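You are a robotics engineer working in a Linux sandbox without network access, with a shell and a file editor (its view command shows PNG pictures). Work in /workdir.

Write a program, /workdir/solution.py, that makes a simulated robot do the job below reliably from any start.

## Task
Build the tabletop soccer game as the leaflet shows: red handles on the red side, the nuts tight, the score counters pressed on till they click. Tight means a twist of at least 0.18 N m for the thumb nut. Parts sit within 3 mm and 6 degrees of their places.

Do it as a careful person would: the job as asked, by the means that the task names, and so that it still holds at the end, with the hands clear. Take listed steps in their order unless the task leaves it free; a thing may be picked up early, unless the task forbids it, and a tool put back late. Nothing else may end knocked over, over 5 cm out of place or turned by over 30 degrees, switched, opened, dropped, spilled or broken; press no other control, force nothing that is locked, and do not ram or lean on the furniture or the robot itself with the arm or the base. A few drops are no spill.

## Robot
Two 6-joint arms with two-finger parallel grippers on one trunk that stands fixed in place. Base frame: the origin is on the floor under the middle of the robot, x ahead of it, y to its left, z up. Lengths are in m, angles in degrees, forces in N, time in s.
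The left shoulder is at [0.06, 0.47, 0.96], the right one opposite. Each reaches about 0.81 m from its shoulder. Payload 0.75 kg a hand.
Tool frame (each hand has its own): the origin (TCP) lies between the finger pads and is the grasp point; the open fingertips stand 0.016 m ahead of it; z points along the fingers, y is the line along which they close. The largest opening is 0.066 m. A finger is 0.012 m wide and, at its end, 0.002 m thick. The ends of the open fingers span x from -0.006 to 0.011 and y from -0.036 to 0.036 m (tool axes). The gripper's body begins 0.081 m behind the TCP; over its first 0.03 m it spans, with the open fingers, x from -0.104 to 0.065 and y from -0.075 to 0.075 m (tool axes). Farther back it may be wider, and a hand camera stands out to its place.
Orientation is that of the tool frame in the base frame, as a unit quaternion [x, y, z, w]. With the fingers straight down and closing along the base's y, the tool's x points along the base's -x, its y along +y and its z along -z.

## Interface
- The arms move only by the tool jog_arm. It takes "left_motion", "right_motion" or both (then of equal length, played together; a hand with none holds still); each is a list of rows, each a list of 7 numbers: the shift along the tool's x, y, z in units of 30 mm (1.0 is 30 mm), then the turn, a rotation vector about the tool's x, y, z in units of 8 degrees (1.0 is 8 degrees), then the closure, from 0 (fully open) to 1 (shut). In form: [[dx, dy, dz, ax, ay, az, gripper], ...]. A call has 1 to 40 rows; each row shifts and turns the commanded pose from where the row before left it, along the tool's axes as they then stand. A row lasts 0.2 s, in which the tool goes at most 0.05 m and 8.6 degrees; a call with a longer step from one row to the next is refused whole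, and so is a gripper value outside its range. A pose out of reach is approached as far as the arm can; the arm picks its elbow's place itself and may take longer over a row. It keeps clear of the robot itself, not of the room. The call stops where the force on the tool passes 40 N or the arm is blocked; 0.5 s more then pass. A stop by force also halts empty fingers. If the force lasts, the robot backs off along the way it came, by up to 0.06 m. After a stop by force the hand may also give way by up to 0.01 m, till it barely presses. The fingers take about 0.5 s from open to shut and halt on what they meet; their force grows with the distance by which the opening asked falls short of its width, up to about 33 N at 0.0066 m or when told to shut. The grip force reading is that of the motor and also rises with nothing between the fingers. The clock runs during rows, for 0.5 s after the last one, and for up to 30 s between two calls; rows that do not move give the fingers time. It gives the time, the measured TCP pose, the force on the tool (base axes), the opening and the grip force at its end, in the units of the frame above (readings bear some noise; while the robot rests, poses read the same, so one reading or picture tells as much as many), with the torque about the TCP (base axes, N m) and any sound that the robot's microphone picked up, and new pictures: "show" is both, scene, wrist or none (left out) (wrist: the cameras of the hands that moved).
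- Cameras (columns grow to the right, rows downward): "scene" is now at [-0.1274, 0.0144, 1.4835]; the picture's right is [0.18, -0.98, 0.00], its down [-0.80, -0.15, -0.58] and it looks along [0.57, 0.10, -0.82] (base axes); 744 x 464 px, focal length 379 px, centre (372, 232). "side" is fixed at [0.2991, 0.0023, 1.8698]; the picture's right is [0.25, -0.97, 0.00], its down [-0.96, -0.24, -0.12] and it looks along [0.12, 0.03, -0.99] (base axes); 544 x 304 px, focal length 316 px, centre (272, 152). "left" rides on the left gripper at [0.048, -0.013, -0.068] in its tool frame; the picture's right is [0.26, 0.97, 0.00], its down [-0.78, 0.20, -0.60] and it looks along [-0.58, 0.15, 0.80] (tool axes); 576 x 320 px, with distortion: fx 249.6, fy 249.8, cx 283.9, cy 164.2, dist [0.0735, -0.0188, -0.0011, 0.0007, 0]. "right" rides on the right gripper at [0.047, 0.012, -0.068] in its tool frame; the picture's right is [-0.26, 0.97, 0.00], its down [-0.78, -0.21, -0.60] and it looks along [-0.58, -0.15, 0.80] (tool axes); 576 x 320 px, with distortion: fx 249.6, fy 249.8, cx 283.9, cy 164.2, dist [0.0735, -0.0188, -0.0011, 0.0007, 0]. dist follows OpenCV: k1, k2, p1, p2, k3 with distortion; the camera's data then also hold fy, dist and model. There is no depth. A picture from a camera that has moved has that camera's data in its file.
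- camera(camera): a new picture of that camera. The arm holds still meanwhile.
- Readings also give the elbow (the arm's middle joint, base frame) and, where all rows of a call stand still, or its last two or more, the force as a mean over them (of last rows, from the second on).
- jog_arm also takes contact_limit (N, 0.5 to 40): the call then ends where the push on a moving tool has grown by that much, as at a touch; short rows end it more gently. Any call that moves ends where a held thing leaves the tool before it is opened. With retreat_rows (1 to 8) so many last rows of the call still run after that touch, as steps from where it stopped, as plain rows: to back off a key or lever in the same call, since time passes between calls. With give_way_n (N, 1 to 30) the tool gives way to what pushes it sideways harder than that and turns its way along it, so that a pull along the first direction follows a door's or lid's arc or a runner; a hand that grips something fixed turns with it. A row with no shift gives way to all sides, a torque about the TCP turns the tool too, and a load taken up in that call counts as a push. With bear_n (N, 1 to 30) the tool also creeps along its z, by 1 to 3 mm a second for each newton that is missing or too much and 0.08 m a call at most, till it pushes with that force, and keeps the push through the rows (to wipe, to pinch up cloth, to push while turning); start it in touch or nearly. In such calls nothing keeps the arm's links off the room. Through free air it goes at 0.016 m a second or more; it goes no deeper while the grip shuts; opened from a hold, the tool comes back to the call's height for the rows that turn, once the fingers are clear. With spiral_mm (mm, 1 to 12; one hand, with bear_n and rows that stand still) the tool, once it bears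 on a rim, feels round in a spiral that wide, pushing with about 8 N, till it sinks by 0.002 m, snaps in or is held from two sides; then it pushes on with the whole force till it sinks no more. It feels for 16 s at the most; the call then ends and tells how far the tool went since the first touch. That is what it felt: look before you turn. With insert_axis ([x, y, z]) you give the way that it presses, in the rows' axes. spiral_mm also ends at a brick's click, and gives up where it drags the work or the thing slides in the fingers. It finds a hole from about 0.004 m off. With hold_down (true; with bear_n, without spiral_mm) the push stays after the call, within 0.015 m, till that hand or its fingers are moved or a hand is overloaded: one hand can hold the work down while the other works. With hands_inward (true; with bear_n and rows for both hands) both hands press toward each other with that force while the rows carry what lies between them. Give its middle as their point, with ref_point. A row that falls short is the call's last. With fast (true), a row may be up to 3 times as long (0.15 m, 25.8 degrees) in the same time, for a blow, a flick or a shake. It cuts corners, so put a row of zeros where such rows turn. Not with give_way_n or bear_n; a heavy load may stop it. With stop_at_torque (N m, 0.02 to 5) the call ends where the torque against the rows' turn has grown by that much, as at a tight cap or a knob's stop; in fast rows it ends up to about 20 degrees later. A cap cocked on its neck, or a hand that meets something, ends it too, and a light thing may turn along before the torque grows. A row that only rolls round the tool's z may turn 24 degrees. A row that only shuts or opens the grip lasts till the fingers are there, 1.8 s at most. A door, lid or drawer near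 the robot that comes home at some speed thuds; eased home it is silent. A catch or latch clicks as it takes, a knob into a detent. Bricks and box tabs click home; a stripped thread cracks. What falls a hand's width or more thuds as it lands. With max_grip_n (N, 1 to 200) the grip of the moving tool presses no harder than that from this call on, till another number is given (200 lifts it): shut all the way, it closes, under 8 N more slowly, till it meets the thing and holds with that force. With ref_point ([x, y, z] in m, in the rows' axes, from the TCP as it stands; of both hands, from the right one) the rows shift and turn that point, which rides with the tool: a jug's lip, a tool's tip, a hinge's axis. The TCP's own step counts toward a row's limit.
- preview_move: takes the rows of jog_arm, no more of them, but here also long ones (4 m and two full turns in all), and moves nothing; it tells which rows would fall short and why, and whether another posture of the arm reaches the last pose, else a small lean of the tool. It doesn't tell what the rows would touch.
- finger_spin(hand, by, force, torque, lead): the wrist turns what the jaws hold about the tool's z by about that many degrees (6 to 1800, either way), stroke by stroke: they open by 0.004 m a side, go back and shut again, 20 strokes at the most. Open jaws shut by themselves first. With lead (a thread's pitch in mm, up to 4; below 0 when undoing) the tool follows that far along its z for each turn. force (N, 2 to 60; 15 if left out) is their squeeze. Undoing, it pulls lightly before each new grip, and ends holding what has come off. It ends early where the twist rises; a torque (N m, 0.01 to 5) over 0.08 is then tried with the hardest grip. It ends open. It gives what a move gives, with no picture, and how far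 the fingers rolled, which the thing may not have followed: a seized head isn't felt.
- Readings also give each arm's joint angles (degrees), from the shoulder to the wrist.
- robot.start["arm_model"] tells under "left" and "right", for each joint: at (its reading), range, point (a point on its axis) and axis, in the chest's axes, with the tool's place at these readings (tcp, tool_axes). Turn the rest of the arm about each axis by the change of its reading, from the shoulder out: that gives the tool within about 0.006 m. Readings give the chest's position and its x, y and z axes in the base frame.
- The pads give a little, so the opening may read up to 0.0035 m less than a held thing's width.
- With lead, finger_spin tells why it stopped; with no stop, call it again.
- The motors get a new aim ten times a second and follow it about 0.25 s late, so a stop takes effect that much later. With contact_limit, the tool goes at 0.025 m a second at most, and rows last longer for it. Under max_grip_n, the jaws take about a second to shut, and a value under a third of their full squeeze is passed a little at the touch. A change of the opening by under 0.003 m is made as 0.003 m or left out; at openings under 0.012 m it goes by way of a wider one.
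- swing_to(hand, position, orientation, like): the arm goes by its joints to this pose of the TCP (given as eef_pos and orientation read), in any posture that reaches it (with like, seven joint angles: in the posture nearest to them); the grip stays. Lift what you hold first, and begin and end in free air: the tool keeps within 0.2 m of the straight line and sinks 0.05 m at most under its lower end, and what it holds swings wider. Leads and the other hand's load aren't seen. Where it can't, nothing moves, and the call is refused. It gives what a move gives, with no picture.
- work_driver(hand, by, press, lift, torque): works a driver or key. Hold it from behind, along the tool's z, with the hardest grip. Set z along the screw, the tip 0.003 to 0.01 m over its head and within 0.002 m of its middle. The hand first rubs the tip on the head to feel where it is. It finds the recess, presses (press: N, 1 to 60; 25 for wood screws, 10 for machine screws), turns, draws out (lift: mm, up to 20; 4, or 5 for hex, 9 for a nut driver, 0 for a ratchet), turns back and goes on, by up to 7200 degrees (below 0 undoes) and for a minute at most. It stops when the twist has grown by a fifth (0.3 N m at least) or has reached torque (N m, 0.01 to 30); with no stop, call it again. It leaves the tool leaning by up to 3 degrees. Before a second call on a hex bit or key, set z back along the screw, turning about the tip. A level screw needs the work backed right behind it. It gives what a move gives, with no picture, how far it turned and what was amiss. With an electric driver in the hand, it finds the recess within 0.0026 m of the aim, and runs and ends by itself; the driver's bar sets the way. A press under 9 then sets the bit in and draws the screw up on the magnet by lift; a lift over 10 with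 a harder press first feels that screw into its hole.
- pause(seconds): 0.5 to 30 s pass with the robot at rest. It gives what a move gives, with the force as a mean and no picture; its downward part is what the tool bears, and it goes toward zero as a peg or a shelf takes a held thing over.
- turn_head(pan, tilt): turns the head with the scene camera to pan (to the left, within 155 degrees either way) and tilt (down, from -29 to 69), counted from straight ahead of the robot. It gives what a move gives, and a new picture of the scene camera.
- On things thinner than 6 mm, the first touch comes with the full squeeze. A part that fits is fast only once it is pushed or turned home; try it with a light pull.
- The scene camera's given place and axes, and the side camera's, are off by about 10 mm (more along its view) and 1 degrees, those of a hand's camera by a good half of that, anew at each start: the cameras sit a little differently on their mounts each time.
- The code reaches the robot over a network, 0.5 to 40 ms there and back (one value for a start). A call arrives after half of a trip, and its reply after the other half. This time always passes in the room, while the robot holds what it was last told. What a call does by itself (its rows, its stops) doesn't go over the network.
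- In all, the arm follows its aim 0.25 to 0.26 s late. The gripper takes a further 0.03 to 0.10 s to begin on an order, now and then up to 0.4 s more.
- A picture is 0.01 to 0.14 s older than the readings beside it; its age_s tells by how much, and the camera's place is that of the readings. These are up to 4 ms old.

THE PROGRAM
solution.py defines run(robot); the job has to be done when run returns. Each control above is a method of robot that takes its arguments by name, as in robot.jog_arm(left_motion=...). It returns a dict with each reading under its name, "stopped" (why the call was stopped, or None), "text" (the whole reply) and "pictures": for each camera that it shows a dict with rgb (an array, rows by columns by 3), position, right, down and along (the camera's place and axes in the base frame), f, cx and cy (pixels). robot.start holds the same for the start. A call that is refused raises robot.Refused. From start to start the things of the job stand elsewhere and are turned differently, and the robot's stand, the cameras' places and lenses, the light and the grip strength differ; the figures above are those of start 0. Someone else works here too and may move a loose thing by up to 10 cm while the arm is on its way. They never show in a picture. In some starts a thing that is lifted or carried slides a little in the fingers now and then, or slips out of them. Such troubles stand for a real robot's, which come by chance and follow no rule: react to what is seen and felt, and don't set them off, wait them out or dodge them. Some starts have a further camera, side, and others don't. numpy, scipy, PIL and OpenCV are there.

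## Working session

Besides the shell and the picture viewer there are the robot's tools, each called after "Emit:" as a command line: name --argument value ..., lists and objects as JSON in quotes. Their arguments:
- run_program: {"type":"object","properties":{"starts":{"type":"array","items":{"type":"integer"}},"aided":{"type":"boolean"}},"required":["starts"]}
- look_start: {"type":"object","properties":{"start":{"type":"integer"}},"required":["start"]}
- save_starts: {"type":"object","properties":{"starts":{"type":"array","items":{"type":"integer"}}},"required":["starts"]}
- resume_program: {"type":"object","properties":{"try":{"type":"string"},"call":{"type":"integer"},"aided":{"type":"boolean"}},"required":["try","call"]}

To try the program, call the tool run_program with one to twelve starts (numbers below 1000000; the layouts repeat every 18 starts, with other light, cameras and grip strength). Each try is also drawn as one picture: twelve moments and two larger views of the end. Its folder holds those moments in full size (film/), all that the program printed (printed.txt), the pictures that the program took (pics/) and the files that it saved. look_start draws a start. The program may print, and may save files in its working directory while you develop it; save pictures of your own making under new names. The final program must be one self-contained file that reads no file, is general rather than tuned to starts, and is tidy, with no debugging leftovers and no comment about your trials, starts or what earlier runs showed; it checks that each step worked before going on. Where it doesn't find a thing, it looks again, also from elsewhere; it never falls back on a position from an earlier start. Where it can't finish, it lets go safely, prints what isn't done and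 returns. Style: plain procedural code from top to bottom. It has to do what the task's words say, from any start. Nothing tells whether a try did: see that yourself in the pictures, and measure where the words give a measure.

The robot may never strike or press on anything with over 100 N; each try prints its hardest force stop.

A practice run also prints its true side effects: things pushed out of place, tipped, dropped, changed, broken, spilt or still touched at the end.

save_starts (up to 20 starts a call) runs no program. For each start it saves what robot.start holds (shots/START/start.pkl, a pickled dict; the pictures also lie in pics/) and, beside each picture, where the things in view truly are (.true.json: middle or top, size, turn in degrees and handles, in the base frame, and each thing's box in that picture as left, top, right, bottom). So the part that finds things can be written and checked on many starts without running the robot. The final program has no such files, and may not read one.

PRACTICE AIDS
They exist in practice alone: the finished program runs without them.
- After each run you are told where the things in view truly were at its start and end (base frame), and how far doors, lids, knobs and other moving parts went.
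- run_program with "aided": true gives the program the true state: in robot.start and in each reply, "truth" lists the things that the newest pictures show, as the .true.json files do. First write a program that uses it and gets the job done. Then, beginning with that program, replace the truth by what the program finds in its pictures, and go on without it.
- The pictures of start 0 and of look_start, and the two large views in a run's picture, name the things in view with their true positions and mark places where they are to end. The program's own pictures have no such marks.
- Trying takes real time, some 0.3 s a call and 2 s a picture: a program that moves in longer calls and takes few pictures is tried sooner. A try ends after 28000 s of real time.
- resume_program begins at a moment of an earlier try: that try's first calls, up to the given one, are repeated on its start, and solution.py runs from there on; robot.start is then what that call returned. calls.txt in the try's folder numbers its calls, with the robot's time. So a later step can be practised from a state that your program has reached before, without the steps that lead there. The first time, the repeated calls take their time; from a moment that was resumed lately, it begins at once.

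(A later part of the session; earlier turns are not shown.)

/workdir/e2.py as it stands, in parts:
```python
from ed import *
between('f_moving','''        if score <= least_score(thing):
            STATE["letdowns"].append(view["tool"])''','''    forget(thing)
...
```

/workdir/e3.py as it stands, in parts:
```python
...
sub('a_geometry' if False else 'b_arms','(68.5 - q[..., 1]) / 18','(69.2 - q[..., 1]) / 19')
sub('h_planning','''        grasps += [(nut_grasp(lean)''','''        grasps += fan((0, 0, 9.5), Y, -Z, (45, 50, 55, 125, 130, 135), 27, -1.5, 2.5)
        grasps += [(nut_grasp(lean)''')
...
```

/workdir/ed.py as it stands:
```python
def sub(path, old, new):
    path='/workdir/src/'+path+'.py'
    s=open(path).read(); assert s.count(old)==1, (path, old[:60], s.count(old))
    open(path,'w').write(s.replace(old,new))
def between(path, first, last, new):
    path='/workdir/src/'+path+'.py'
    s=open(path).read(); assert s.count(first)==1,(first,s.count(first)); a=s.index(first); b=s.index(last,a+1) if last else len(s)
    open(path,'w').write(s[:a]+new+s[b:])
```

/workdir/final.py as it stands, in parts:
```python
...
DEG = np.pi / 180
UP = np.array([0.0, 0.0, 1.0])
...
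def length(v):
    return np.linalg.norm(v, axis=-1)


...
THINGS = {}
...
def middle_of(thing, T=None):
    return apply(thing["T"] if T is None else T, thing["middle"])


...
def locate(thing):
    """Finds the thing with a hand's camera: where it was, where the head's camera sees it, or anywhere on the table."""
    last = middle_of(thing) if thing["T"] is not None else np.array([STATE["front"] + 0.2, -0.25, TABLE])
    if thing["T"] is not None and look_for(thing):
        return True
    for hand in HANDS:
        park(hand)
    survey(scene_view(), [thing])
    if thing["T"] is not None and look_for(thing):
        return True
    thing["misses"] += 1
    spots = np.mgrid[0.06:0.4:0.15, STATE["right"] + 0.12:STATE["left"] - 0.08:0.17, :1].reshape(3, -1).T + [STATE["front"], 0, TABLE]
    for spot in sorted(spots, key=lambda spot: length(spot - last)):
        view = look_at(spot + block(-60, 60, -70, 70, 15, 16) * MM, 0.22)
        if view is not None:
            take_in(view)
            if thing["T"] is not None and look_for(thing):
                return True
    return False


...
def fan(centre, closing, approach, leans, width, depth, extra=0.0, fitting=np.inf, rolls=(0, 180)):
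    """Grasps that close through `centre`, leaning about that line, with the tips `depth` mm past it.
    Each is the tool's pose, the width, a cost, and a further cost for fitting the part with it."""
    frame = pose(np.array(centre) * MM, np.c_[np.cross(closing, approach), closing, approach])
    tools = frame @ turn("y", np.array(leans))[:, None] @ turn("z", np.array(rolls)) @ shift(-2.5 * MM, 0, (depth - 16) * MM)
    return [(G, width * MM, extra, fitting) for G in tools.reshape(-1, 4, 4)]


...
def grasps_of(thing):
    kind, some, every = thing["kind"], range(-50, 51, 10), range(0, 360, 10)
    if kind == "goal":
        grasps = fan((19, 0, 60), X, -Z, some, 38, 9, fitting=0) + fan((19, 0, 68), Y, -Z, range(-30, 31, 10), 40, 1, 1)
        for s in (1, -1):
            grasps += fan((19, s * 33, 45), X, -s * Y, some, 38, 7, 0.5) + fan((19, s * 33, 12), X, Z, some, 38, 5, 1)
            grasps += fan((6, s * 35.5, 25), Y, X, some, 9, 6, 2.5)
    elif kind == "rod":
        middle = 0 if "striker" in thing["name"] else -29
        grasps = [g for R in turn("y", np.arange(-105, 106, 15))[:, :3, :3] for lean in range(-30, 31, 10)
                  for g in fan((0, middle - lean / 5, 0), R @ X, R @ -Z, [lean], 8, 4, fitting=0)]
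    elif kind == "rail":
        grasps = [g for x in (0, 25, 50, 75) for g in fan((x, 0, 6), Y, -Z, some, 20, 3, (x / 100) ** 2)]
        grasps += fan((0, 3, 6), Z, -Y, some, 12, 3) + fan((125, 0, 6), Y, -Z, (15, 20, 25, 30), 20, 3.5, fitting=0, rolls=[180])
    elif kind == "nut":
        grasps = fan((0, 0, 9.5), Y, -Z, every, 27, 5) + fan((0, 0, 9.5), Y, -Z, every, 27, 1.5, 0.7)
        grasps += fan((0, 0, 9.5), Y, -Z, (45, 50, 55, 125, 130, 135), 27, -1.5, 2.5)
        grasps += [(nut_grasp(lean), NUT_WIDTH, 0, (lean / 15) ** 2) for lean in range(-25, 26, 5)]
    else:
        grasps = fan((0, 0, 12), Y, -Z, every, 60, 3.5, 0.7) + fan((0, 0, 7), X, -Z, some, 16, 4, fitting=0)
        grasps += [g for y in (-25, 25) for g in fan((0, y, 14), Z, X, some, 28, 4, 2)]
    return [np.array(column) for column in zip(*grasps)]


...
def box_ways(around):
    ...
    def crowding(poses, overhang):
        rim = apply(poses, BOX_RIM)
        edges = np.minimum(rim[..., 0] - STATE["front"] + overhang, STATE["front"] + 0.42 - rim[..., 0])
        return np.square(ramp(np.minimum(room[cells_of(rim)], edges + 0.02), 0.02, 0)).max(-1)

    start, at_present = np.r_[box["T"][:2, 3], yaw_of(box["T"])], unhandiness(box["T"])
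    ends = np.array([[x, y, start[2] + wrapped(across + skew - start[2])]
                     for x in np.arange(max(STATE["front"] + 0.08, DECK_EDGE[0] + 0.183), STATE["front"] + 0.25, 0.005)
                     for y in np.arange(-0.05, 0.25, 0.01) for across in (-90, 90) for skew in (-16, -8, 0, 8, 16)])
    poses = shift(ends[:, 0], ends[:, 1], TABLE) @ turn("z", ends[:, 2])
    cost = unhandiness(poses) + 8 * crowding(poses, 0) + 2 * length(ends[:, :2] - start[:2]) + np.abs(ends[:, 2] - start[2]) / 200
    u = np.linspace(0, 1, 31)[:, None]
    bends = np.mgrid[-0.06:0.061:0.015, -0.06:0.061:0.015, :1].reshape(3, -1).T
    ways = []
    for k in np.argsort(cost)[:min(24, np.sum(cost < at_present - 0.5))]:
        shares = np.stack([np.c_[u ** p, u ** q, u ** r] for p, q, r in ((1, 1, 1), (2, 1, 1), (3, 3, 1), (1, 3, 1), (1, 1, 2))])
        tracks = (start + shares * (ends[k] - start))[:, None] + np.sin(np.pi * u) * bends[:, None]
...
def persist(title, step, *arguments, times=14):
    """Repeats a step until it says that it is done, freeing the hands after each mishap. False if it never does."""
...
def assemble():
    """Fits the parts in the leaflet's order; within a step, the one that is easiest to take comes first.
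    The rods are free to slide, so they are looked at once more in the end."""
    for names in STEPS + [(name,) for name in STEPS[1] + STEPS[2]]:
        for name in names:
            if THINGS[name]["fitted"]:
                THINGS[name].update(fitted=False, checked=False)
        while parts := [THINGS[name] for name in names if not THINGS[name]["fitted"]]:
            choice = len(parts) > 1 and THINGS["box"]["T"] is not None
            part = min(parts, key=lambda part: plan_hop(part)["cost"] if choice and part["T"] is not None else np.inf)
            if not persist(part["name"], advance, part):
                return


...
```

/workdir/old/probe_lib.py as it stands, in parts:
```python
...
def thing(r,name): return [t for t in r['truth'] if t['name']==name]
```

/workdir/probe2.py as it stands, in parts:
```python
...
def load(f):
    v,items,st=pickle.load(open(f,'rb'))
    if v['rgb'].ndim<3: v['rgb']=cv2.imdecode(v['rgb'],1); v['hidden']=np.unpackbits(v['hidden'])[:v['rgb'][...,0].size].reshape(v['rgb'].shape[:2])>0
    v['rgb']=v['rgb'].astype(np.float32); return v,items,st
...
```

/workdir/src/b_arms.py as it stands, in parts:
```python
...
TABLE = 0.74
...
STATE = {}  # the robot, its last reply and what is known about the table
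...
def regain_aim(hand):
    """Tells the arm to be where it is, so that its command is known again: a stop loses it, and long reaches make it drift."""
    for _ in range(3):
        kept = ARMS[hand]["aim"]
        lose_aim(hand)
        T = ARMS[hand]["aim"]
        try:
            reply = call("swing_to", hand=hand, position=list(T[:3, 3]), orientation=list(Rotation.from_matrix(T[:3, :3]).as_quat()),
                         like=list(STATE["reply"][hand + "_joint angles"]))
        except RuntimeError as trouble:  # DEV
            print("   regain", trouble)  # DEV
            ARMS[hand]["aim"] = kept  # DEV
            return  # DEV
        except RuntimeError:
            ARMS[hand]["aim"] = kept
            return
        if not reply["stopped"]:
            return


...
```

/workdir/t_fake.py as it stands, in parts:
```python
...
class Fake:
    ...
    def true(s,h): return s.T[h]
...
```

```bash
cd /workdir; ls shots/0/pics | head; python - <<'EOF'
import json,glob
d=json.load(open(sorted(glob.glob('shots/0/pics/*scene*.true.json'))[0]))
for t in (d if isinstance(d,list) else d.get('things',d)): print(t)
EOF
grep -h "TRUE.*rod" runs/044_start*/log.txt | awk '{print $(NF-2)}' | sort -n | uniq -c
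```

```text
000_left.json
000_left.png
000_left.true.json
000_right.json
000_right.png
000_right.true.json
000_scene.json
000_scene.png
000_scene.true.json
000_side.json
{'name': 'soccer game box', 'centre': [0.532, 0.03, 0.784], 'size': [0.334, 0.174, 0.089], 'yaw': 1.0, 'tilt': 0, 'foot_top_z': [0.74, 0.829], 'box': [361, 143, 447, 258]}
{'name': 'red keeper rod', 'centre': [0.502, 0.374, 0.787], 'size': [0.021, 0.265, 0.062], 'yaw': -88.0, 'tilt': 11, 'foot_top_z': [0.755, 0.82], 'box': [249, 138, 286, 217]}
{'name': 'blue striker rod', 'centre': [0.499, 0.48, 0.787], 'size': [0.021, 0.265, 0.062], 'yaw': -88.0, 'tilt': 0, 'foot_top_z': [0.756, 0.818], 'box': [203, 133, 247, 211]}
{'name': 'red striker rod', 'centre': [0.503, 0.318, 0.787], 'size': [0.021, 0.265, 0.062], 'yaw': -88.0, 'tilt': 0, 'foot_top_z': [0.756, 0.818], 'box': [271, 152, 301, 220]}
{'name': 'blue keeper rod', 'centre': [0.501, 0.425, 0.787], 'size': [0.021, 0.265, 0.062], 'yaw': -88.0, 'tilt': 11, 'foot_top_z': [0.755, 0.82], 'box': [225, 135, 266, 214]}
{'name': 'red goal', 'centre': [0.631, -0.212, 0.783], 'size': [0.038, 0.08, 0.071], 'yaw': 84.0, 'tilt': 0, 'foot_top_z': [0.748, 0.819], 'box': [493, 154, 512, 192]}
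{'name': 'top rail', 'centre': [0.532, -0.301, 0.762], 'size': [0.278, 0.02, 0.012], 'yaw': 1.0, 'tilt': 0, 'foot_top_z': [0.756, 0.768], 'box': [531, 170, 552, 262]}
{'name': 'blue goal', 'centre': [0.525, -0.227, 0.783], 'size': [0.038, 0.08, 0.071], 'yaw': -89.0, 'tilt': 0, 'foot_top_z': [0.748, 0.819], 'box': [500, 185, 526, 227]}
{'name': 'top rail', 'centre': [0.533, -0.355, 0.762], 'size': [0.278, 0.02, 0.012], 'yaw': 1.0, 'tilt': 0, 'foot_top_z': [0.756, 0.768], 'box': [552, 178, 577, 265]}
{'name': 'red score counter', 'centre': [0.359, -0.136, 0.753], 'size': [0.016, 0.06, 0.028], 'yaw': -179.0, 'tilt': 81, 'foot_top_z': [0.74, 0.767], 'box': [455, 250, 485, 277]}
{'name': 'thumb nut', 'centre': [0.704, -0.211, 0.751], 'size': [0.027, 0.027, 0.015], 'yaw': -79.0, 'tilt': 42, 'foot_top_z': [0.735, 0.768]}
{'name': 'thumb nut', 'centre': [0.605, -0.149, 0.755], 'size': [0.027, 0.027, 0.015], 'yaw': -89.0, 'tilt': 0, 'foot_top_z': [0.748, 0.763], 'box': [472, 178, 483, 188]}
{'name': 'blue score counter', 'centre': [0.411, -0.125, 0.756], 'size': [0.016, 0.06, 0.028], 'yaw': 127.0, 'tilt': 94, 'foot_top_z': [0.743, 0.768], 'box': [452, 235, 481, 251]}
{'name': 'thumb nut', 'centre': [0.545, -0.15, 0.755], 'size': [0.027, 0.027, 0.015], 'yaw': -89.0, 'tilt': 0, 'foot_top_z': [0.748, 0.763], 'box': [472, 195, 484, 206]}
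{'name': 'thumb nut', 'centre': [0.478, -0.13, 0.755], 'size': [0.027, 0.027, 0.015], 'yaw': 53.0, 'tilt': 0, 'foot_top_z': [0.748, 0.763], 'box': [463, 215, 475, 226]}
{'name': 'soccer parts board', 'centre': [0.532, -0.253, 0.748], 'size': [0.26, 0.33, 0.016], 'yaw': -89.0, 'tilt': 0, 'foot_top_z': [0.74, 0.756], 'box': [465, 161, 583, 279]}
      1 1
      5 2
      3 3
      3 4
      6 5
     12 6
      2 8
      7 9
      6 10
     87 11
      2 12
```

View /workdir/start0/pics/000_scene.png

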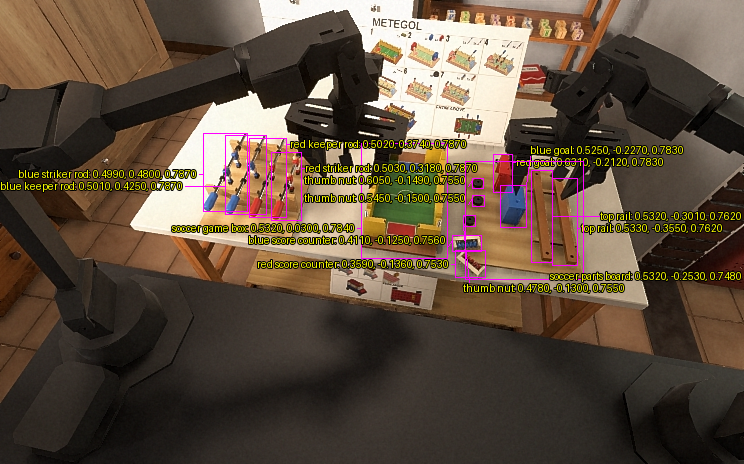

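```bash
cd /workdir; cat > e1.py <<'EOF'
from ed import *
sub('h_planning','''        grasps = fan((0, 0, 12), Y, -Z, every, 60, 3.5, 0.7) + fan((0, 0, 7), X, -Z, some, 16, 4, fitting=0)
''','''        grasps = fan((0, 0, 12), Y, -Z, every, 60, 3.5, 0.7)
        grasps += [g for lean in some for g in fan((0, 0, 7.5 + 4 * np.sin(abs(lean) * DEG)), X, -Z, [lean], 16, 4, fitting=0)]
''')
sub('f_moving','''    last = middle_of(thing) if thing["T"] is not None else np.array([STATE["front"] + 0.2, -0.25, TABLE])
''','''    likely = next((middle_of(other) for other in (thing, THINGS["board"]) if other["T"] is not None), UP)
''')
sub('f_moving','length(spot - last)','length(spot - likely)')
sub('ii_box','np.arange(-0.05, 0.25, 0.01)','np.arange(-0.25, 0.25, 0.01)')
sub('k_job','except RuntimeError as trouble:','except (RuntimeError, ValueError) as trouble:')
sub('k_job','persist(part["name"], advance, part):','persist(part["name"], advance, part, times=24):')
EOF
python e1.py; python mkfinal.py; for s in 0 13; do python t_fake.py $s 2>&1 | tail -2; done; cat runs/044_start*/log.txt | grep -E "^plan .* counter .* w16" | awk '{print $7}' | sort -n | uniq -c | tr '\n' ' '; for d in runs/044_start*; do grep -v "^ v[0-9]*$" $d/log.txt | awk '/^plan .*counter.* w16/{f=1; l=$7} f&&/^  down/{gsub(/[][]/,""); printf "%s:%s ", l, $4; f=0}'; done
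```

```text
unused globals {'run'}
2310 lines; longest 152
==  blue_striker_rod 2041 2846 cpu 58
['box', 'board', 'rack'] 203
==  blue_striker_rod 1828 2531 cpu 40
['box', 'board', 'rack'] 203
      5 0       7 1       1 8       2 9       3 10       1 11       1 19       3 20       2 21       2 29       1 30       3 31 1:-0.9 20:-0.6 31:-2.1 20:-1.1 31:-1.1 1:-0.3 9:0.7 10:0.9 21:-0.8 19:0.8 29:-0.1 1:-0.6 1:-0.9 21:0.8 20:0.4 0:0.8 0:0. 10:0.5 9:-0.6 1:0.6 1:-0.9 0:0. 31:0. 8:1.3 10:-0.1 0:-0.6 29:-0.2 11:-0.9 1:1. 0:0.8 30:-0.2 
```

```bash
cd /workdir; cp final.py solution.py; python -m py_compile solution.py && head -14 solution.py; grep -nE "DEV|print\(|open\(|pickle|checkpoint|keep\(|Spy|truth" solution.py; sed -n '/^def regain_aim/,/^def sweep/p' solution.py; tail -14 solution.py; cp -r src old/src_045; cp solution.py old/final_045.py
```

```text
"""Builds the tabletop soccer game in the leaflet's order: goals, keeper rods, striker rods, rails, thumb nuts, score counters.

The hands first calibrate their readings on pictures of the box. Every part is found by fitting a model of it to the pictures,
regrasped as often as it takes, measured together with its seat, felt into that seat, and looked at again before the next one.
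"""
import cv2
import numpy as np
from scipy.optimize import least_squares
from scipy.spatial import ConvexHull
from scipy.spatial.transform import Rotation

MM = 0.001
DEG = np.pi / 180
UP = np.array([0.0, 0.0, 1.0])
2185:            print("%s: %s" % (title, trouble))
2310:    print("Not fitted: " + ", ".join(undone) if undone else "The game is built.")
def regain_aim(hand):
    """Tells the arm to be where it is, so that its command is known again: a stop loses it, and long reaches make it drift."""
    for _ in range(3):
        kept = ARMS[hand]["aim"]
        lose_aim(hand)
        T = ARMS[hand]["aim"]
        try:
            reply = call("swing_to", hand=hand, position=list(T[:3, 3]), orientation=list(Rotation.from_matrix(T[:3, :3]).as_quat()),
                         like=list(STATE["reply"][hand + "_joint angles"]))
        except RuntimeError:
            ARMS[hand]["aim"] = kept
            return
        if not reply["stopped"]:
            return


def sweep(hand, A, B, fineness=1):
        park(hand)
    return True


def run(robot):
    wake(robot)
    list_things()
    if persist("bearings", get_bearings, times=4):
        persist("parts", take_stock, times=3)
        place_box()
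        assemble()
    persist("hands", clear_hands, times=4)
    undone = [name for names in STEPS for name in names if not THINGS[name]["fitted"]]
    print("Not fitted: " + ", ".join(undone) if undone else "The game is built.")
```

Emit:
run_program --starts '[96,97,100,102,105,106,108,109,110,117,121,122]'

```text
start 96: the program ran to its end; ended at 4227 s after 2809 calls; force stops 0; side effects: none; picture: runs/045_start96/film.png
truly, at the start (base frame, m): soccer game box middle [0.474, 0.193, 0.784], turned -85.0 degrees; red keeper rod middle [0.516, 0.497, 0.787], turned -85.0 degrees; blue striker rod middle [0.507, 0.603, 0.787], turned -85.0 degrees; red striker rod middle [0.521, 0.442, 0.787], turned -85.0 degrees; blue keeper rod middle [0.512, 0.548, 0.787], turned -85.0 degrees; red goal middle [0.602, -0.115, 0.783], turned 124.0 degrees; top rail middle [0.485, -0.198, 0.762], turned 0.0 degrees; blue goal middle [0.411, -0.136, 0.783], turned -97.0 degrees; top rail middle [0.513, -0.297, 0.75], turned 3.0 degrees; red score counter middle [0.338, -0.062, 0.756], turned 177.0 degrees; thumb nut middle [0.63, -0.024, 0.755], turned 171.0 degrees; thumb nut middle [0.658, -0.194, 0.751], turned 57.0 degrees; blue score counter middle [0.317, -0.126, 0.755], turned 161.0 degrees; thumb nut middle [0.5, -0.047, 0.755], turned -90.0 degrees; thumb nut middle [0.443, -0.072, 0.755], turned 56.0 degrees; soccer parts board middle [0.485, -0.15, 0.748], turned -90.0 degrees
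truly, at the end (base frame, m): soccer game box middle [0.372, 0.205, 0.784], turned -91.0 degrees; red keeper rod middle [0.354, 0.302, 0.785], turned -91.0 degrees; blue striker rod middle [0.394, 0.238, 0.785], turned 89.0 degrees; red striker rod middle [0.351, 0.176, 0.785], turned -91.0 degrees; blue keeper rod middle [0.391, 0.108, 0.785], turned 89.0 degrees; red goal middle [0.376, 0.35, 0.785], turned -91.0 degrees; top rail middle [0.292, 0.207, 0.814], turned -91.0 degrees; blue goal middle [0.37, 0.061, 0.785], turned 89.0 degrees; top rail middle [0.453, 0.204, 0.814], turned -91.0 degrees; red score counter middle [0.376, 0.35, 0.828], turned -92.0 degrees; thumb nut middle [0.456, 0.329, 0.827], turned 18.0 degrees; thumb nut middle [0.451, 0.079, 0.827], turned 40.0 degrees; blue score counter middle [0.37, 0.061, 0.828], turned -91.0 degrees; thumb nut middle [0.294, 0.332, 0.827], turned 130.0 degrees; thumb nut middle [0.289, 0.082, 0.827], turned 103.0 degrees; rod rack middle [0.517, 0.523, 0.772], turned -85.0 degrees
blue goal: it isn't where it was
rail 2: the arm was stopped: stopped in row 8 (right hand): the held thing left the tool; the commanded pose is now the measured one
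nut 4: the arm was stopped: a row fell short
red counter: the arm was stopped: a row fell short
The game is built.

start 97: the program ran to its end; ended at 3398 s after 2286 calls; force stops 0; side effects: none; picture: runs/045_start97/film.png
truly, at the start (base frame, m): soccer game box middle [0.473, 0.131, 0.784], turned -94.0 degrees; red keeper rod middle [0.44, 0.449, 0.787], turned -104.0 degrees; blue striker rod middle [0.465, 0.553, 0.787], turned -104.0 degrees; red striker rod middle [0.427, 0.395, 0.787], turned -104.0 degrees; blue keeper rod middle [0.452, 0.499, 0.787], turned -104.0 degrees; red goal middle [0.612, -0.167, 0.781], turned 97.0 degrees; top rail middle [0.435, -0.248, 0.762], turned 0.0 degrees; blue goal middle [0.409, -0.162, 0.783], turned -56.0 degrees; top rail middle [0.503, -0.303, 0.762], turned -4.0 degrees; red score counter middle [0.285, -0.1, 0.756], turned -147.0 degrees; thumb nut middle [0.595, -0.099, 0.755], turned 57.0 degrees; thumb nut middle [0.508, -0.165, 0.755], turned -17.0 degrees; blue score counter middle [0.303, -0.165, 0.756], turned 89.0 degrees; thumb nut middle [0.454, -0.074, 0.755], turned 77.0 degrees; thumb nut middle [0.523, -0.075, 0.755], turned -112.0 degrees; soccer parts board middle [0.435, -0.2, 0.748], turned -90.0 degrees
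truly, at the end (base frame, m): soccer game box middle [0.367, 0.172, 0.784], turned -98.0 degrees; red keeper rod middle [0.36, 0.267, 0.785], turned -98.0 degrees; blue striker rod middle [0.393, 0.202, 0.785], turned 82.0 degrees; red striker rod middle [0.342, 0.145, 0.785], turned -98.0 degrees; blue keeper rod middle [0.374, 0.074, 0.785], turned 82.0 degrees; red goal middle [0.387, 0.314, 0.785], turned -98.0 degrees; top rail middle [0.447, 0.162, 0.814], turned 82.0 degrees; blue goal middle [0.348, 0.03, 0.785], turned 82.0 degrees; top rail middle [0.287, 0.183, 0.814], turned 82.0 degrees; red score counter middle [0.387, 0.314, 0.828], turned 82.0 degrees; thumb nut middle [0.464, 0.285, 0.827], turned -78.0 degrees; thumb nut middle [0.27, 0.059, 0.827], turned 80.0 degrees; blue score counter middle [0.348, 0.03, 0.828], turned 82.0 degrees; thumb nut middle [0.43, 0.037, 0.827], turned 158.0 degrees; thumb nut middle [0.304, 0.307, 0.827], turned 150.0 degrees; rod rack middle [0.45, 0.473, 0.772], turned -104.0 degrees
The game is built.

start 100: the program ran to its end; ended at 3362 s after 2275 calls; force stops 0; side effects: none; picture: runs/045_start100/film.png
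truly, at the start (base frame, m): soccer game box middle [0.543, 0.033, 0.784], turned -99.0 degrees; red keeper rod middle [0.511, 0.326, 0.787], turned -91.0 degrees; blue striker rod middle [0.596, 0.476, 0.774], turned -63.0 degrees; red striker rod middle [0.51, 0.271, 0.787], turned -91.0 degrees; blue keeper rod middle [0.512, 0.378, 0.787], turned -91.0 degrees; red goal middle [0.643, -0.274, 0.783], turned -90.0 degrees; top rail middle [0.535, -0.348, 0.762], turned 0.0 degrees; blue goal middle [0.506, -0.28, 0.783], turned 137.0 degrees; top rail middle [0.535, -0.402, 0.762], turned 0.0 degrees; red score counter middle [0.422, -0.194, 0.756], turned -85.0 degrees; thumb nut middle [0.706, -0.22, 0.752], turned -15.0 degrees; thumb nut middle [0.603, -0.204, 0.755], turned -135.0 degrees; blue score counter middle [0.372, -0.254, 0.756], turned 175.0 degrees; thumb nut middle [0.363, -0.342, 0.751], turned -78.0 degrees; thumb nut middle [0.482, -0.202, 0.755], turned 158.0 degrees; soccer parts board middle [0.535, -0.3, 0.748], turned -90.0 degrees
truly, at the end (base frame, m): soccer game box middle [0.42, 0.015, 0.784], turned -92.0 degrees; red keeper rod middle [0.402, 0.112, 0.785], turned -91.0 degrees; blue striker rod middle [0.441, 0.044, 0.785], turned 88.0 degrees; red striker rod middle [0.399, -0.015, 0.785], turned -91.0 degrees; blue keeper rod middle [0.438, -0.083, 0.785], turned 89.0 degrees; red goal middle [0.426, 0.158, 0.785], turned -92.0 degrees; top rail middle [0.5, 0.013, 0.814], turned 88.0 degrees; blue goal middle [0.417, -0.129, 0.785], turned 88.0 degrees; top rail middle [0.34, 0.018, 0.814], turned 88.0 degrees; red score counter middle [0.426, 0.158, 0.828], turned -91.0 degrees; thumb nut middle [0.505, 0.137, 0.827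], turned -86.0 degrees; thumb nut middle [0.498, -0.113, 0.827], turned -88.0 degrees; blue score counter middle [0.417, -0.129, 0.828], turned -91.0 degrees; thumb nut middle [0.343, 0.142, 0.827], turned 121.0 degrees; thumb nut middle [0.336, -0.108, 0.827], turned 26.0 degrees; rod rack middle [0.515, 0.352, 0.772], turned -91.0 degrees
The game is built.

start 102: the program ran to its end; ended at 3304 s after 2270 calls; force stops 0; side effects: none; picture: runs/045_start102/film.png
truly, at the start (base frame, m): soccer game box middle [0.483, 0.064, 0.784], turned 9.0 degrees; red keeper rod middle [0.494, 0.347, 0.787], turned -95.0 degrees; blue striker rod middle [0.502, 0.453, 0.787], turned -95.0 degrees; red striker rod middle [0.489, 0.292, 0.787], turned -95.0 degrees; blue keeper rod middle [0.498, 0.398, 0.787], turned -95.0 degrees; red goal middle [0.59, -0.241, 0.783], turned -84.0 degrees; top rail middle [0.49, -0.325, 0.762], turned 6.0 degrees; blue goal middle [0.499, -0.249, 0.783], turned -9.0 degrees; top rail middle [0.495, -0.379, 0.762], turned 6.0 degrees; red score counter middle [0.335, -0.181, 0.756], turned 127.0 degrees; thumb nut middle [0.609, -0.162, 0.755], turned -84.0 degrees; thumb nut middle [0.469, -0.168, 0.755], turned -103.0 degrees; blue score counter middle [0.315, -0.283, 0.755], turned -174.0 degrees; thumb nut middle [0.44, -0.247, 0.755], turned -2.0 degrees; thumb nut middle [0.374, -0.283, 0.755], turned -33.0 degrees; soccer parts board middle [0.485, -0.278, 0.748], turned -84.0 degrees
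truly, at the end (base frame, m): soccer game box middle [0.37, 0.035, 0.784], turned 91.0 degrees; red keeper rod middle [0.391, -0.058, 0.785], turned 90.0 degrees; blue striker rod middle [0.35, 0.005, 0.785], turned -90.0 degrees; red striker rod middle [0.392, 0.065, 0.785], turned 90.0 degrees; blue keeper rod middle [0.348, 0.132, 0.785], turned -90.0 degrees; red goal middle [0.372, -0.109, 0.785], turned 90.0 degrees; top rail middle [0.451, 0.037, 0.814], turned 91.0 degrees; blue goal middle [0.369, 0.179, 0.785], turned -89.0 degrees; top rail middle [0.289, 0.034, 0.814], turned 91.0 degrees; red score counter middle [0.372, -0.109, 0.828], turned -90.0 degrees; thumb nut middle [0.288, 0.159, 0.827], turned -24.0 degrees; thumb nut middle [0.45, 0.161, 0.827], turned -65.0 degrees; blue score counter middle [0.369, 0.179, 0.828], turned -89.0 degrees; thumb nut middle [0.291, -0.091, 0.827], turned 156.0 degrees; thumb nut middle [0.453, -0.089, 0.827], turned -5.0 degrees; rod rack middle [0.499, 0.372, 0.772], turned -95.0 degrees
nut 2: it isn't where it was
blue counter: the fingers haven't closed on it
The game is built.

start 105: the program ran to its end; ended at 7169 s after 2978 calls; force stops 0; side effects: none; picture: runs/045_start105/film.png
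truly, at the start (base frame, m): soccer game box middle [0.487, -0.002, 0.784], turned -168.0 degrees; red keeper rod middle [0.469, 0.339, 0.787], turned -99.0 degrees; blue striker rod middle [0.486, 0.444, 0.787], turned -99.0 degrees; red striker rod middle [0.415, 0.252, 0.753], turned 85.0 degrees; blue keeper rod middle [0.477, 0.39, 0.787], turned -99.0 degrees; red goal middle [0.621, -0.299, 0.783], turned -82.0 degrees; top rail middle [0.485, -0.348, 0.762], turned 0.0 degrees; blue goal middle [0.485, -0.266, 0.783], turned 43.0 degrees; top rail middle [0.485, -0.402, 0.762], turned 0.0 degrees; red score counter middle [0.317, -0.238, 0.755], turned -160.0 degrees; thumb nut middle [0.641, -0.203, 0.755], turned 36.0 degrees; thumb nut middle [0.56, -0.197, 0.755], turned -90.0 degrees; blue score counter middle [0.374, -0.307, 0.756], turned 101.0 degrees; thumb nut middle [0.384, -0.176, 0.755], turned -166.0 degrees; thumb nut middle [0.404, -0.23, 0.755], turned 3.0 degrees; soccer parts board middle [0.485, -0.3, 0.748], turned -90.0 degrees
truly, at the end (base frame, m): soccer game box middle [0.372, 0.029, 0.784], turned -91.0 degrees; red keeper rod middle [0.355, 0.124, 0.785], turned -91.0 degrees; blue striker rod middle [0.394, 0.06, 0.785], turned 89.0 degrees; red striker rod middle [0.358, 0.272, 0.75], turned 51.0 degrees; blue keeper rod middle [0.391, -0.069, 0.785], turned 89.0 degrees; red goal middle [0.376, 0.173, 0.785], turned -91.0 degrees; top rail middle [0.485, -0.348, 0.762], turned 0.0 degrees; blue goal middle [0.37, -0.115, 0.785], turned 89.0 degrees; top rail middle [0.485, -0.402, 0.762], turned 0.0 degrees; red score counter middle [0.317, -0.238, 0.755], turned -160.0 degrees; thumb nut middle [0.641, -0.203, 0.755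], turned 37.0 degrees; thumb nut middle [0.56, -0.197, 0.755], turned -90.0 degrees; blue score counter middle [0.374, -0.307, 0.756], turned 117.0 degrees; thumb nut middle [0.384, -0.176, 0.755], turned -166.0 degrees; thumb nut middle [0.404, -0.23, 0.755], turned 3.0 degrees; rod rack middle [0.453, 0.378, 0.772], turned -110.0 degrees
red striker rod: it isn't to be seen
red striker rod: it isn't to be seen
red striker rod: it isn't to be seen
red striker rod: it isn't to be seen
red striker rod: it isn't to be seen
red striker rod: it isn't to be seen
red striker rod: it isn't to be seen
red striker rod: it isn't to be seen
red striker rod: it isn't to be seen
red striker rod: it isn't to be seen
red striker rod: it isn't to be seen
red striker rod: it isn't to be seen
red striker rod: it isn't to be seen
red striker rod: it isn't to be seen
red striker rod: it isn't to be seen
red striker rod: it isn't to be seen
red striker rod: it isn't to be seen
red striker rod: it isn't to be seen
red striker rod: it isn't to be seen
red striker rod: it isn't to be seen
red striker rod: it isn't to be seen
red striker rod: it isn't to be seen
red striker rod: it isn't to be seen
red striker rod: it isn't to be seen
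Not fitted: red striker rod, rail 1, rail 2, nut 1, nut 2, nut 3, nut 4, red counter, blue counter

start 106: the program ran to its end; ended at 3611 s after 2394 calls; force stops 0; side effects: none; picture: runs/045_start106/film.png
truly, at the start (base frame, m): soccer game box middle [0.417, 0.078, 0.784], turned 173.0 degrees; red keeper rod middle [0.463, 0.406, 0.787], turned -89.0 degrees; blue striker rod middle [0.46, 0.512, 0.787], turned -89.0 degrees; red striker rod middle [0.464, 0.35, 0.787], turned -89.0 degrees; blue keeper rod middle [0.462, 0.457, 0.787], turned -89.0 degrees; red goal middle [0.54, -0.222, 0.783], turned -80.0 degrees; top rail middle [0.481, -0.31, 0.762], turned -162.0 degrees; blue goal middle [0.428, -0.243, 0.783], turned -80.0 degrees; top rail middle [0.537, -0.356, 0.762], turned 12.0 degrees; red score counter middle [0.367, -0.172, 0.756], turned -38.0 degrees; thumb nut middle [0.35, -0.279, 0.755], turned 102.0 degrees; thumb nut middle [0.538, -0.133, 0.755], turned 131.0 degrees; blue score counter middle [0.289, -0.246, 0.756], turned -164.0 degrees; thumb nut middle [0.446, -0.175, 0.755], turned -20.0 degrees; thumb nut middle [0.272, -0.323, 0.751], turned -122.0 degrees; soccer parts board middle [0.438, -0.268, 0.748], turned -80.0 degrees
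truly, at the end (base frame, m): soccer game box middle [0.36, 0.054, 0.784], turned -99.0 degrees; red keeper rod middle [0.356, 0.153, 0.785], turned -99.0 degrees; blue striker rod middle [0.385, 0.081, 0.785], turned 81.0 degrees; red striker rod middle [0.335, 0.027, 0.785], turned -99.0 degrees; blue keeper rod middle [0.364, -0.045, 0.785], turned 81.0 degrees; red goal middle [0.384, 0.196, 0.785], turned -100.0 degrees; top rail middle [0.44, 0.042, 0.814], turned -99.0 degrees; blue goal middle [0.337, -0.088, 0.785], turned 81.0 degrees; top rail middle [0.281, 0.068, 0.814], turned 81.0 degrees; red score counter middle [0.384, 0.196, 0.828], turned 81.0 degrees; thumb nut middle [0.42, -0.082, 0.827], turned 142.0 degrees; thumb nut middle [0.3, 0.191, 0.827], turned -138.0 degrees; blue score counter middle [0.337, -0.088, 0.828], turned -99.0 degrees; thumb nut middle [0.26, -0.056, 0.827], turned 37.0 degrees; thumb nut middle [0.46, 0.165, 0.827], turned 29.0 degrees; rod rack middle [0.466, 0.431, 0.772], turned -89.0 degrees
box: the arm was stopped: stopped in row 1 (left hand): the held thing left the tool; the commanded pose is now the measured one
red goal: the arm was stopped: stopped in row 6 (right hand): the held thing left the tool; the commanded pose is now the measured one
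The game is built.

start 108: the program ran to its end; ended at 4281 s after 2822 calls; force stops 0; side effects: none; picture: runs/045_start108/film.png
truly, at the start (base frame, m): soccer game box middle [0.532, 0.03, 0.784], turned 1.0 degrees; red keeper rod middle [0.502, 0.374, 0.787], turned -88.0 degrees; blue striker rod middle [0.499, 0.48, 0.787], turned -88.0 degrees; red striker rod middle [0.503, 0.318, 0.787], turned -88.0 degrees; blue keeper rod middle [0.501, 0.425, 0.787], turned -88.0 degrees; red goal middle [0.631, -0.212, 0.783], turned 84.0 degrees; top rail middle [0.532, -0.301, 0.762], turned 1.0 degrees; blue goal middle [0.525, -0.227, 0.783], turned -89.0 degrees; top rail middle [0.533, -0.355, 0.762], turned 1.0 degrees; red score counter middle [0.359, -0.136, 0.753], turned -179.0 degrees; thumb nut middle [0.704, -0.211, 0.751], turned -79.0 degrees; thumb nut middle [0.605, -0.149, 0.755], turned -89.0 degrees; blue score counter middle [0.411, -0.125, 0.756], turned 127.0 degrees; thumb nut middle [0.545, -0.15, 0.755], turned -89.0 degrees; thumb nut middle [0.478, -0.13, 0.755], turned 53.0 degrees; soccer parts board middle [0.532, -0.253, 0.748], turned -89.0 degrees
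truly, at the end (base frame, m): soccer game box middle [0.418, 0.064, 0.784], turned 90.0 degrees; red keeper rod middle [0.438, -0.03, 0.785], turned 90.0 degrees; blue striker rod middle [0.397, 0.034, 0.785], turned -90.0 degrees; red striker rod middle [0.437, 0.094, 0.785], turned 90.0 degrees; blue keeper rod middle [0.398, 0.161, 0.785], turned -90.0 degrees; red goal middle [0.418, -0.079, 0.785], turned 90.0 degrees; top rail middle [0.337, 0.065, 0.814], turned 90.0 degrees; blue goal middle [0.418, 0.207, 0.785], turned -90.0 degrees; top rail middle [0.498, 0.064, 0.814], turned 90.0 degrees; red score counter middle [0.418, -0.079, 0.828], turned 90.0 degrees; thumb nut middle [0.337, 0.189, 0.827], turned -4.0 degrees; thumb nut middle [0.499, 0.189, 0.827], turned 174.0 degrees; blue score counter middle [0.418, 0.207, 0.828], turned -90.0 degrees; thumb nut middle [0.499, -0.061, 0.827], turned -87.0 degrees; thumb nut middle [0.337, -0.061, 0.827], turned 119.0 degrees; rod rack middle [0.505, 0.399, 0.772], turned -88.0 degrees
The game is built.

start 109: the program ran to its end; ended at 3762 s after 2527 calls; force stops 0; side effects: none; picture: runs/045_start109/film.png
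truly, at the start (base frame, m): soccer game box middle [0.482, 0.033, 0.784], turned -90.0 degrees; red keeper rod middle [0.457, 0.32, 0.787], turned -86.0 degrees; blue striker rod middle [0.406, 0.467, 0.775], turned 96.0 degrees; red striker rod middle [0.46, 0.265, 0.787], turned -86.0 degrees; blue keeper rod middle [0.453, 0.371, 0.787], turned -86.0 degrees; red goal middle [0.606, -0.265, 0.783], turned 170.0 degrees; top rail middle [0.465, -0.353, 0.762], turned 177.0 degrees; blue goal middle [0.468, -0.272, 0.783], turned 22.0 degrees; top rail middle [0.485, -0.402, 0.762], turned 0.0 degrees; red score counter middle [0.333, -0.161, 0.753], turned 90.0 degrees; thumb nut middle [0.383, -0.281, 0.755], turned 178.0 degrees; thumb nut middle [0.56, -0.197, 0.755], turned -90.0 degrees; blue score counter middle [0.311, -0.283, 0.754], turned -157.0 degrees; thumb nut middle [0.39, -0.198, 0.755], turned -8.0 degrees; thumb nut middle [0.652, -0.117, 0.747], turned 164.0 degrees; soccer parts board middle [0.485, -0.3, 0.748], turned -90.0 degrees
truly, at the end (base frame, m): soccer game box middle [0.367, 0.022, 0.784], turned -91.0 degrees; red keeper rod middle [0.348, 0.115, 0.785], turned -91.0 degrees; blue striker rod middle [0.388, 0.055, 0.785], turned 89.0 degrees; red striker rod middle [0.347, -0.009, 0.785], turned -91.0 degrees; blue keeper rod middle [0.386, -0.076, 0.785], turned 89.0 degrees; red goal middle [0.37, 0.165, 0.785], turned -91.0 degrees; top rail middle [0.448, 0.02, 0.814], turned -91.0 degrees; blue goal middle [0.365, -0.122, 0.785], turned 89.0 degrees; top rail middle [0.286, 0.022, 0.814], turned 89.0 degrees; red score counter middle [0.37, 0.165, 0.828], turned -91.0 degrees; thumb nut middle [0.446, -0.104, 0.827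], turned 13.0 degrees; thumb nut middle [0.288, 0.148, 0.827], turned -101.0 degrees; blue score counter middle [0.365, -0.122, 0.828], turned -91.0 degrees; thumb nut middle [0.284, -0.102, 0.827], turned -148.0 degrees; thumb nut middle [0.45, 0.146, 0.827], turned 112.0 degrees; rod rack middle [0.458, 0.346, 0.772], turned -86.0 degrees
rail 1: the fingers haven't closed on it
red counter: the arm was stopped: stopped in row 6 (right hand): the held thing left the tool; the commanded pose is now the measured one
The game is built.

start 110: the program ran to its end; ended at 3436 s after 2291 calls; force stops 0; side effects: none; picture: runs/045_start110/film.png
truly, at the start (base frame, m): soccer game box middle [0.459, 0.1, 0.784], turned -169.0 degrees; red keeper rod middle [0.507, 0.398, 0.787], turned -78.0 degrees; blue striker rod middle [0.398, 0.567, 0.748], turned 86.0 degrees; red striker rod middle [0.518, 0.344, 0.787], turned -78.0 degrees; blue keeper rod middle [0.496, 0.449, 0.787], turned -78.0 degrees; red goal middle [0.646, -0.217, 0.783], turned -179.0 degrees; top rail middle [0.625, -0.295, 0.757], turned 173.0 degrees; blue goal middle [0.557, -0.154, 0.783], turned 176.0 degrees; top rail middle [0.496, -0.38, 0.757], turned 12.0 degrees; red score counter middle [0.406, -0.156, 0.756], turned 83.0 degrees; thumb nut middle [0.641, -0.123, 0.755], turned -101.0 degrees; thumb nut middle [0.372, -0.216, 0.755], turned -134.0 degrees; blue score counter middle [0.386, -0.262, 0.756], turned -45.0 degrees; thumb nut middle [0.366, -0.31, 0.755], turned -101.0 degrees; thumb nut middle [0.328, -0.112, 0.751], turned 6.0 degrees; soccer parts board middle [0.485, -0.25, 0.748], turned -90.0 degrees
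truly, at the end (base frame, m): soccer game box middle [0.398, 0.078, 0.784], turned -100.0 degrees; red keeper rod middle [0.394, 0.176, 0.785], turned -100.0 degrees; blue striker rod middle [0.423, 0.107, 0.785], turned 80.0 degrees; red striker rod middle [0.372, 0.051, 0.785], turned -100.0 degrees; blue keeper rod middle [0.401, -0.022, 0.785], turned 80.0 degrees; red goal middle [0.423, 0.219, 0.785], turned -100.0 degrees; top rail middle [0.318, 0.093, 0.814], turned -101.0 degrees; blue goal middle [0.373, -0.064, 0.785], turned 80.0 degrees; top rail middle [0.476, 0.064, 0.814], turned 80.0 degrees; red score counter middle [0.423, 0.219, 0.828], turned -100.0 degrees; thumb nut middle [0.5, 0.186, 0.827], turned -126.0 degrees; thumb nut middle [0.296, -0.031, 0.827], turned -7.0 degrees; blue score counter middle [0.373, -0.064, 0.828], turned -100.0 degrees; thumb nut middle [0.455, -0.06, 0.827], turned -137.0 degrees; thumb nut middle [0.34, 0.215, 0.827], turned 26.0 degrees; rod rack middle [0.505, 0.424, 0.772], turned -78.0 degrees
The game is built.

start 117: the program ran to its end; ended at 4057 s after 2738 calls; force stops 0; side effects: none; picture: runs/045_start117/film.png
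truly, at the start (base frame, m): soccer game box middle [0.515, 0.13, 0.784], turned -96.0 degrees; red keeper rod middle [0.559, 0.434, 0.787], turned -81.0 degrees; blue striker rod middle [0.543, 0.539, 0.787], turned -81.0 degrees; red striker rod middle [0.567, 0.379, 0.787], turned -81.0 degrees; blue keeper rod middle [0.551, 0.485, 0.787], turned -81.0 degrees; red goal middle [0.66, -0.176, 0.783], turned 83.0 degrees; top rail middle [0.535, -0.248, 0.762], turned 0.0 degrees; blue goal middle [0.529, -0.174, 0.783], turned -90.0 degrees; top rail middle [0.553, -0.338, 0.757], turned 15.0 degrees; red score counter middle [0.364, -0.113, 0.754], turned 169.0 degrees; thumb nut middle [0.658, -0.076, 0.755], turned 40.0 degrees; thumb nut middle [0.61, -0.097, 0.755], turned -90.0 degrees; blue score counter middle [0.432, -0.146, 0.756], turned 43.0 degrees; thumb nut middle [0.55, -0.097, 0.755], turned -90.0 degrees; thumb nut middle [0.494, -0.086, 0.755], turned 5.0 degrees; soccer parts board middle [0.535, -0.2, 0.748], turned -90.0 degrees
truly, at the end (base frame, m): soccer game box middle [0.417, 0.137, 0.784], turned -91.0 degrees; red keeper rod middle [0.398, 0.235, 0.785], turned -91.0 degrees; blue striker rod middle [0.438, 0.171, 0.785], turned 89.0 degrees; red striker rod middle [0.395, 0.108, 0.785], turned -91.0 degrees; blue keeper rod middle [0.436, 0.04, 0.785], turned 89.0 degrees; red goal middle [0.419, 0.282, 0.785], turned -91.0 degrees; top rail middle [0.335, 0.139, 0.814], turned 89.0 degrees; blue goal middle [0.415, -0.006, 0.785], turned 89.0 degrees; top rail middle [0.498, 0.137, 0.814], turned -90.0 degrees; red score counter middle [0.419, 0.282, 0.829], turned 89.0 degrees; thumb nut middle [0.5, 0.261, 0.827],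 turned 23.0 degrees; thumb nut middle [0.338, 0.264, 0.827], turned -91.0 degrees; blue score counter middle [0.415, -0.006, 0.828], turned -91.0 degrees; thumb nut middle [0.496, 0.011, 0.827], turned -71.0 degrees; thumb nut middle [0.334, 0.014, 0.827], turned -30.0 degrees; rod rack middle [0.558, 0.46, 0.772], turned -81.0 degrees
nut 3: the fingers haven't closed on it
nut 4: the arm was stopped: a row fell short
The game is built.

start 121: the program ran to its end; ended at 4188 s after 2691 calls; force stops 0; side effects: none; picture: runs/045_start121/film.png
truly, at the start (base frame, m): soccer game box middle [0.533, 0.122, 0.784], turned -145.0 degrees; red keeper rod middle [0.498, 0.401, 0.787], turned -90.0 degrees; blue striker rod middle [0.497, 0.507, 0.787], turned -90.0 degrees; red striker rod middle [0.498, 0.345, 0.787], turned -90.0 degrees; blue keeper rod middle [0.498, 0.452, 0.787], turned -90.0 degrees; red goal middle [0.645, -0.206, 0.783], turned 35.0 degrees; top rail middle [0.472, -0.292, 0.762], turned -1.0 degrees; blue goal middle [0.529, -0.224, 0.783], turned -90.0 degrees; top rail middle [0.556, -0.357, 0.762], turned 4.0 degrees; red score counter middle [0.366, -0.145, 0.755], turned 163.0 degrees; thumb nut middle [0.693, -0.113, 0.752], turned 27.0 degrees; thumb nut middle [0.536, -0.155, 0.755], turned -14.0 degrees; blue score counter middle [0.415, -0.222, 0.762], turned -90.0 degrees; thumb nut middle [0.434, -0.185, 0.755], turned 7.0 degrees; thumb nut middle [0.641, -0.311, 0.755], turned 92.0 degrees; soccer parts board middle [0.535, -0.25, 0.748], turned -90.0 degrees
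truly, at the end (base frame, m): soccer game box middle [0.433, 0.072, 0.784], turned -104.0 degrees; red keeper rod middle [0.437, 0.17, 0.785], turned -104.0 degrees; blue striker rod middle [0.46, 0.096, 0.785], turned 76.0 degrees; red striker rod middle [0.405, 0.045, 0.785], turned -104.0 degrees; blue keeper rod middle [0.431, -0.028, 0.785], turned 76.0 degrees; red goal middle [0.468, 0.211, 0.785], turned -104.0 degrees; top rail middle [0.511, 0.053, 0.814], turned 76.0 degrees; blue goal middle [0.4, -0.068, 0.785], turned 76.0 degrees; top rail middle [0.355, 0.092, 0.814], turned 76.0 degrees; red score counter middle [0.468, 0.211, 0.828], turned -104.0 degrees; thumb nut middle [0.542, 0.174, 0.827], turned -74.0 degrees; thumb nut middle [0.482, -0.069, 0.827], turned -29.0 degrees; blue score counter middle [0.4, -0.068, 0.828], turned 76.0 degrees; thumb nut middle [0.325, -0.03, 0.827], turned 46.0 degrees; thumb nut middle [0.384, 0.212, 0.827], turned 159.0 degrees; rod rack middle [0.501, 0.426, 0.772], turned -90.0 degrees
red goal: the fingers haven't closed on it
nut 4: no grasp reaches it
nut 4: it isn't where it was
nut 4: no grasp reaches it
nut 4: no grasp reaches it
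nut 4: no grasp reaches it
nut 4: no grasp reaches it
nut 4: no grasp reaches it
nut 4: no grasp reaches it
The game is built.

start 122: the program ran to its end; ended at 3569 s after 2450 calls; force stops 0; side effects: none; picture: runs/045_start122/film.png
truly, at the start (base frame, m): soccer game box middle [0.445, 0.08, 0.784], turned -90.0 degrees; red keeper rod middle [0.413, 0.375, 0.787], turned -99.0 degrees; blue striker rod middle [0.43, 0.48, 0.787], turned -99.0 degrees; red striker rod middle [0.404, 0.32, 0.787], turned -99.0 degrees; blue keeper rod middle [0.421, 0.426, 0.787], turned -99.0 degrees; red goal middle [0.533, -0.221, 0.783], turned -18.0 degrees; top rail middle [0.435, -0.298, 0.762], turned 0.0 degrees; blue goal middle [0.429, -0.226, 0.783], turned 99.0 degrees; top rail middle [0.435, -0.352, 0.762], turned 0.0 degrees; red score counter middle [0.351, -0.126, 0.756], turned 101.0 degrees; thumb nut middle [0.57, -0.147, 0.755], turned -90.0 degrees; thumb nut middle [0.51, -0.147, 0.755], turned -90.0 degrees; blue score counter middle [0.291, -0.231, 0.756], turned -7.0 degrees; thumb nut middle [0.61, -0.303, 0.749], turned -121.0 degrees; thumb nut middle [0.335, -0.195, 0.755], turned -98.0 degrees; soccer parts board middle [0.435, -0.25, 0.748], turned -90.0 degrees
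truly, at the end (base frame, m): soccer game box middle [0.365, 0.08, 0.784], turned -98.0 degrees; red keeper rod middle [0.359, 0.174, 0.785], turned -98.0 degrees; blue striker rod middle [0.389, 0.11, 0.785], turned 81.0 degrees; red striker rod middle [0.342, 0.053, 0.785], turned -98.0 degrees; blue keeper rod middle [0.371, -0.02, 0.785], turned 82.0 degrees; red goal middle [0.386, 0.222, 0.785], turned -98.0 degrees; top rail middle [0.284, 0.09, 0.814], turned 82.0 degrees; blue goal middle [0.345, -0.062, 0.785], turned 82.0 degrees; top rail middle [0.445, 0.069, 0.814], turned 82.0 degrees; red score counter middle [0.386, 0.222, 0.828], turned 82.0 degrees; thumb nut middle [0.302, 0.215, 0.827], turned -48.0 degrees; thumb nut middle [0.427, -0.055, 0.827], turned -39.0 degrees; blue score counter middle [0.345, -0.062, 0.828], turned 82.0 degrees; thumb nut middle [0.463, 0.192, 0.827], turned -2.0 degrees; thumb nut middle [0.267, -0.032, 0.827], turned -84.0 degrees; rod rack middle [0.42, 0.4, 0.772], turned -99.0 degrees
The game is built.
```

```bash
cd /workdir; cmp solution.py old/final_045.py && echo same; ls runs/045_start105 runs/045_start105/film; ls runs/045_start105/pics | wc -l; ls runs/045_start105/pics | grep png | head -90 | tr '\n' ' '; du -sh runs/045_start105
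```

```text
same
runs/045_start105:
calls.txt
film
film.png
pics
printed.txt
solution.py

runs/045_start105/film:
00_0s.png
01_221s.png
02_535s.png
03_1188s.png
04_2055s.png
05_2852s.png
06_3314s.png
07_4211s.png
08_5013s.png
09_5831s.png
10_6372s.png
11_7169s.png
1150
000_left.png 000_right.png 000_scene.png 000_side.png 008_scene.png 009_scene.png 013_left.png 017_left.png 021_left.png 025_left.png 029_left.png 033_left.png 037_left.png 047_right.png 051_right.png 055_right.png 059_right.png 063_right.png 067_right.png 070_right.png 074_scene.png 079_right.png 084_right.png 092_left.png 097_left.png 1002_left.png 1006_left.png 1011_left.png 1015_left.png 1026_scene.png 1030_left.png 1034_left.png 1040_right.png 1044_right.png 1048_right.png 104_right.png 1052_right.png 1056_right.png 1060_right.png 1064_right.png 1068_right.png 1076_left.png 1084_right.png 1088_right.png 1092_right.png 1099_left.png 109_right.png 1103_left.png 1107_left.png 1111_left.png 1115_left.png 1119_left.png 1131_scene.png 1135_left.png 1139_left.png 113_right.png 1145_right.png 1149_right.png 1153_right.png 1157_right.png 1161_right.png 1165_right.png 1169_right.png 1174_right.png 1181_left.png 1190_right.png 1194_right.png 1198_right.png 1205_left.png 1209_left.png 1213_left.png 1217_left.png 121_left.png 1221_left.png 1225_left.png 1236_scene.png 1240_right.png 1244_right.png 1248_right.png 1252_right.png 1256_right.png 1260_right.png 1264_right.png 1268_right.png 1275_left.png 1283_right.png 1287_right.png 1291_right.png 1299_left.png 1303_left.png 163M	runs/045_start105
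```

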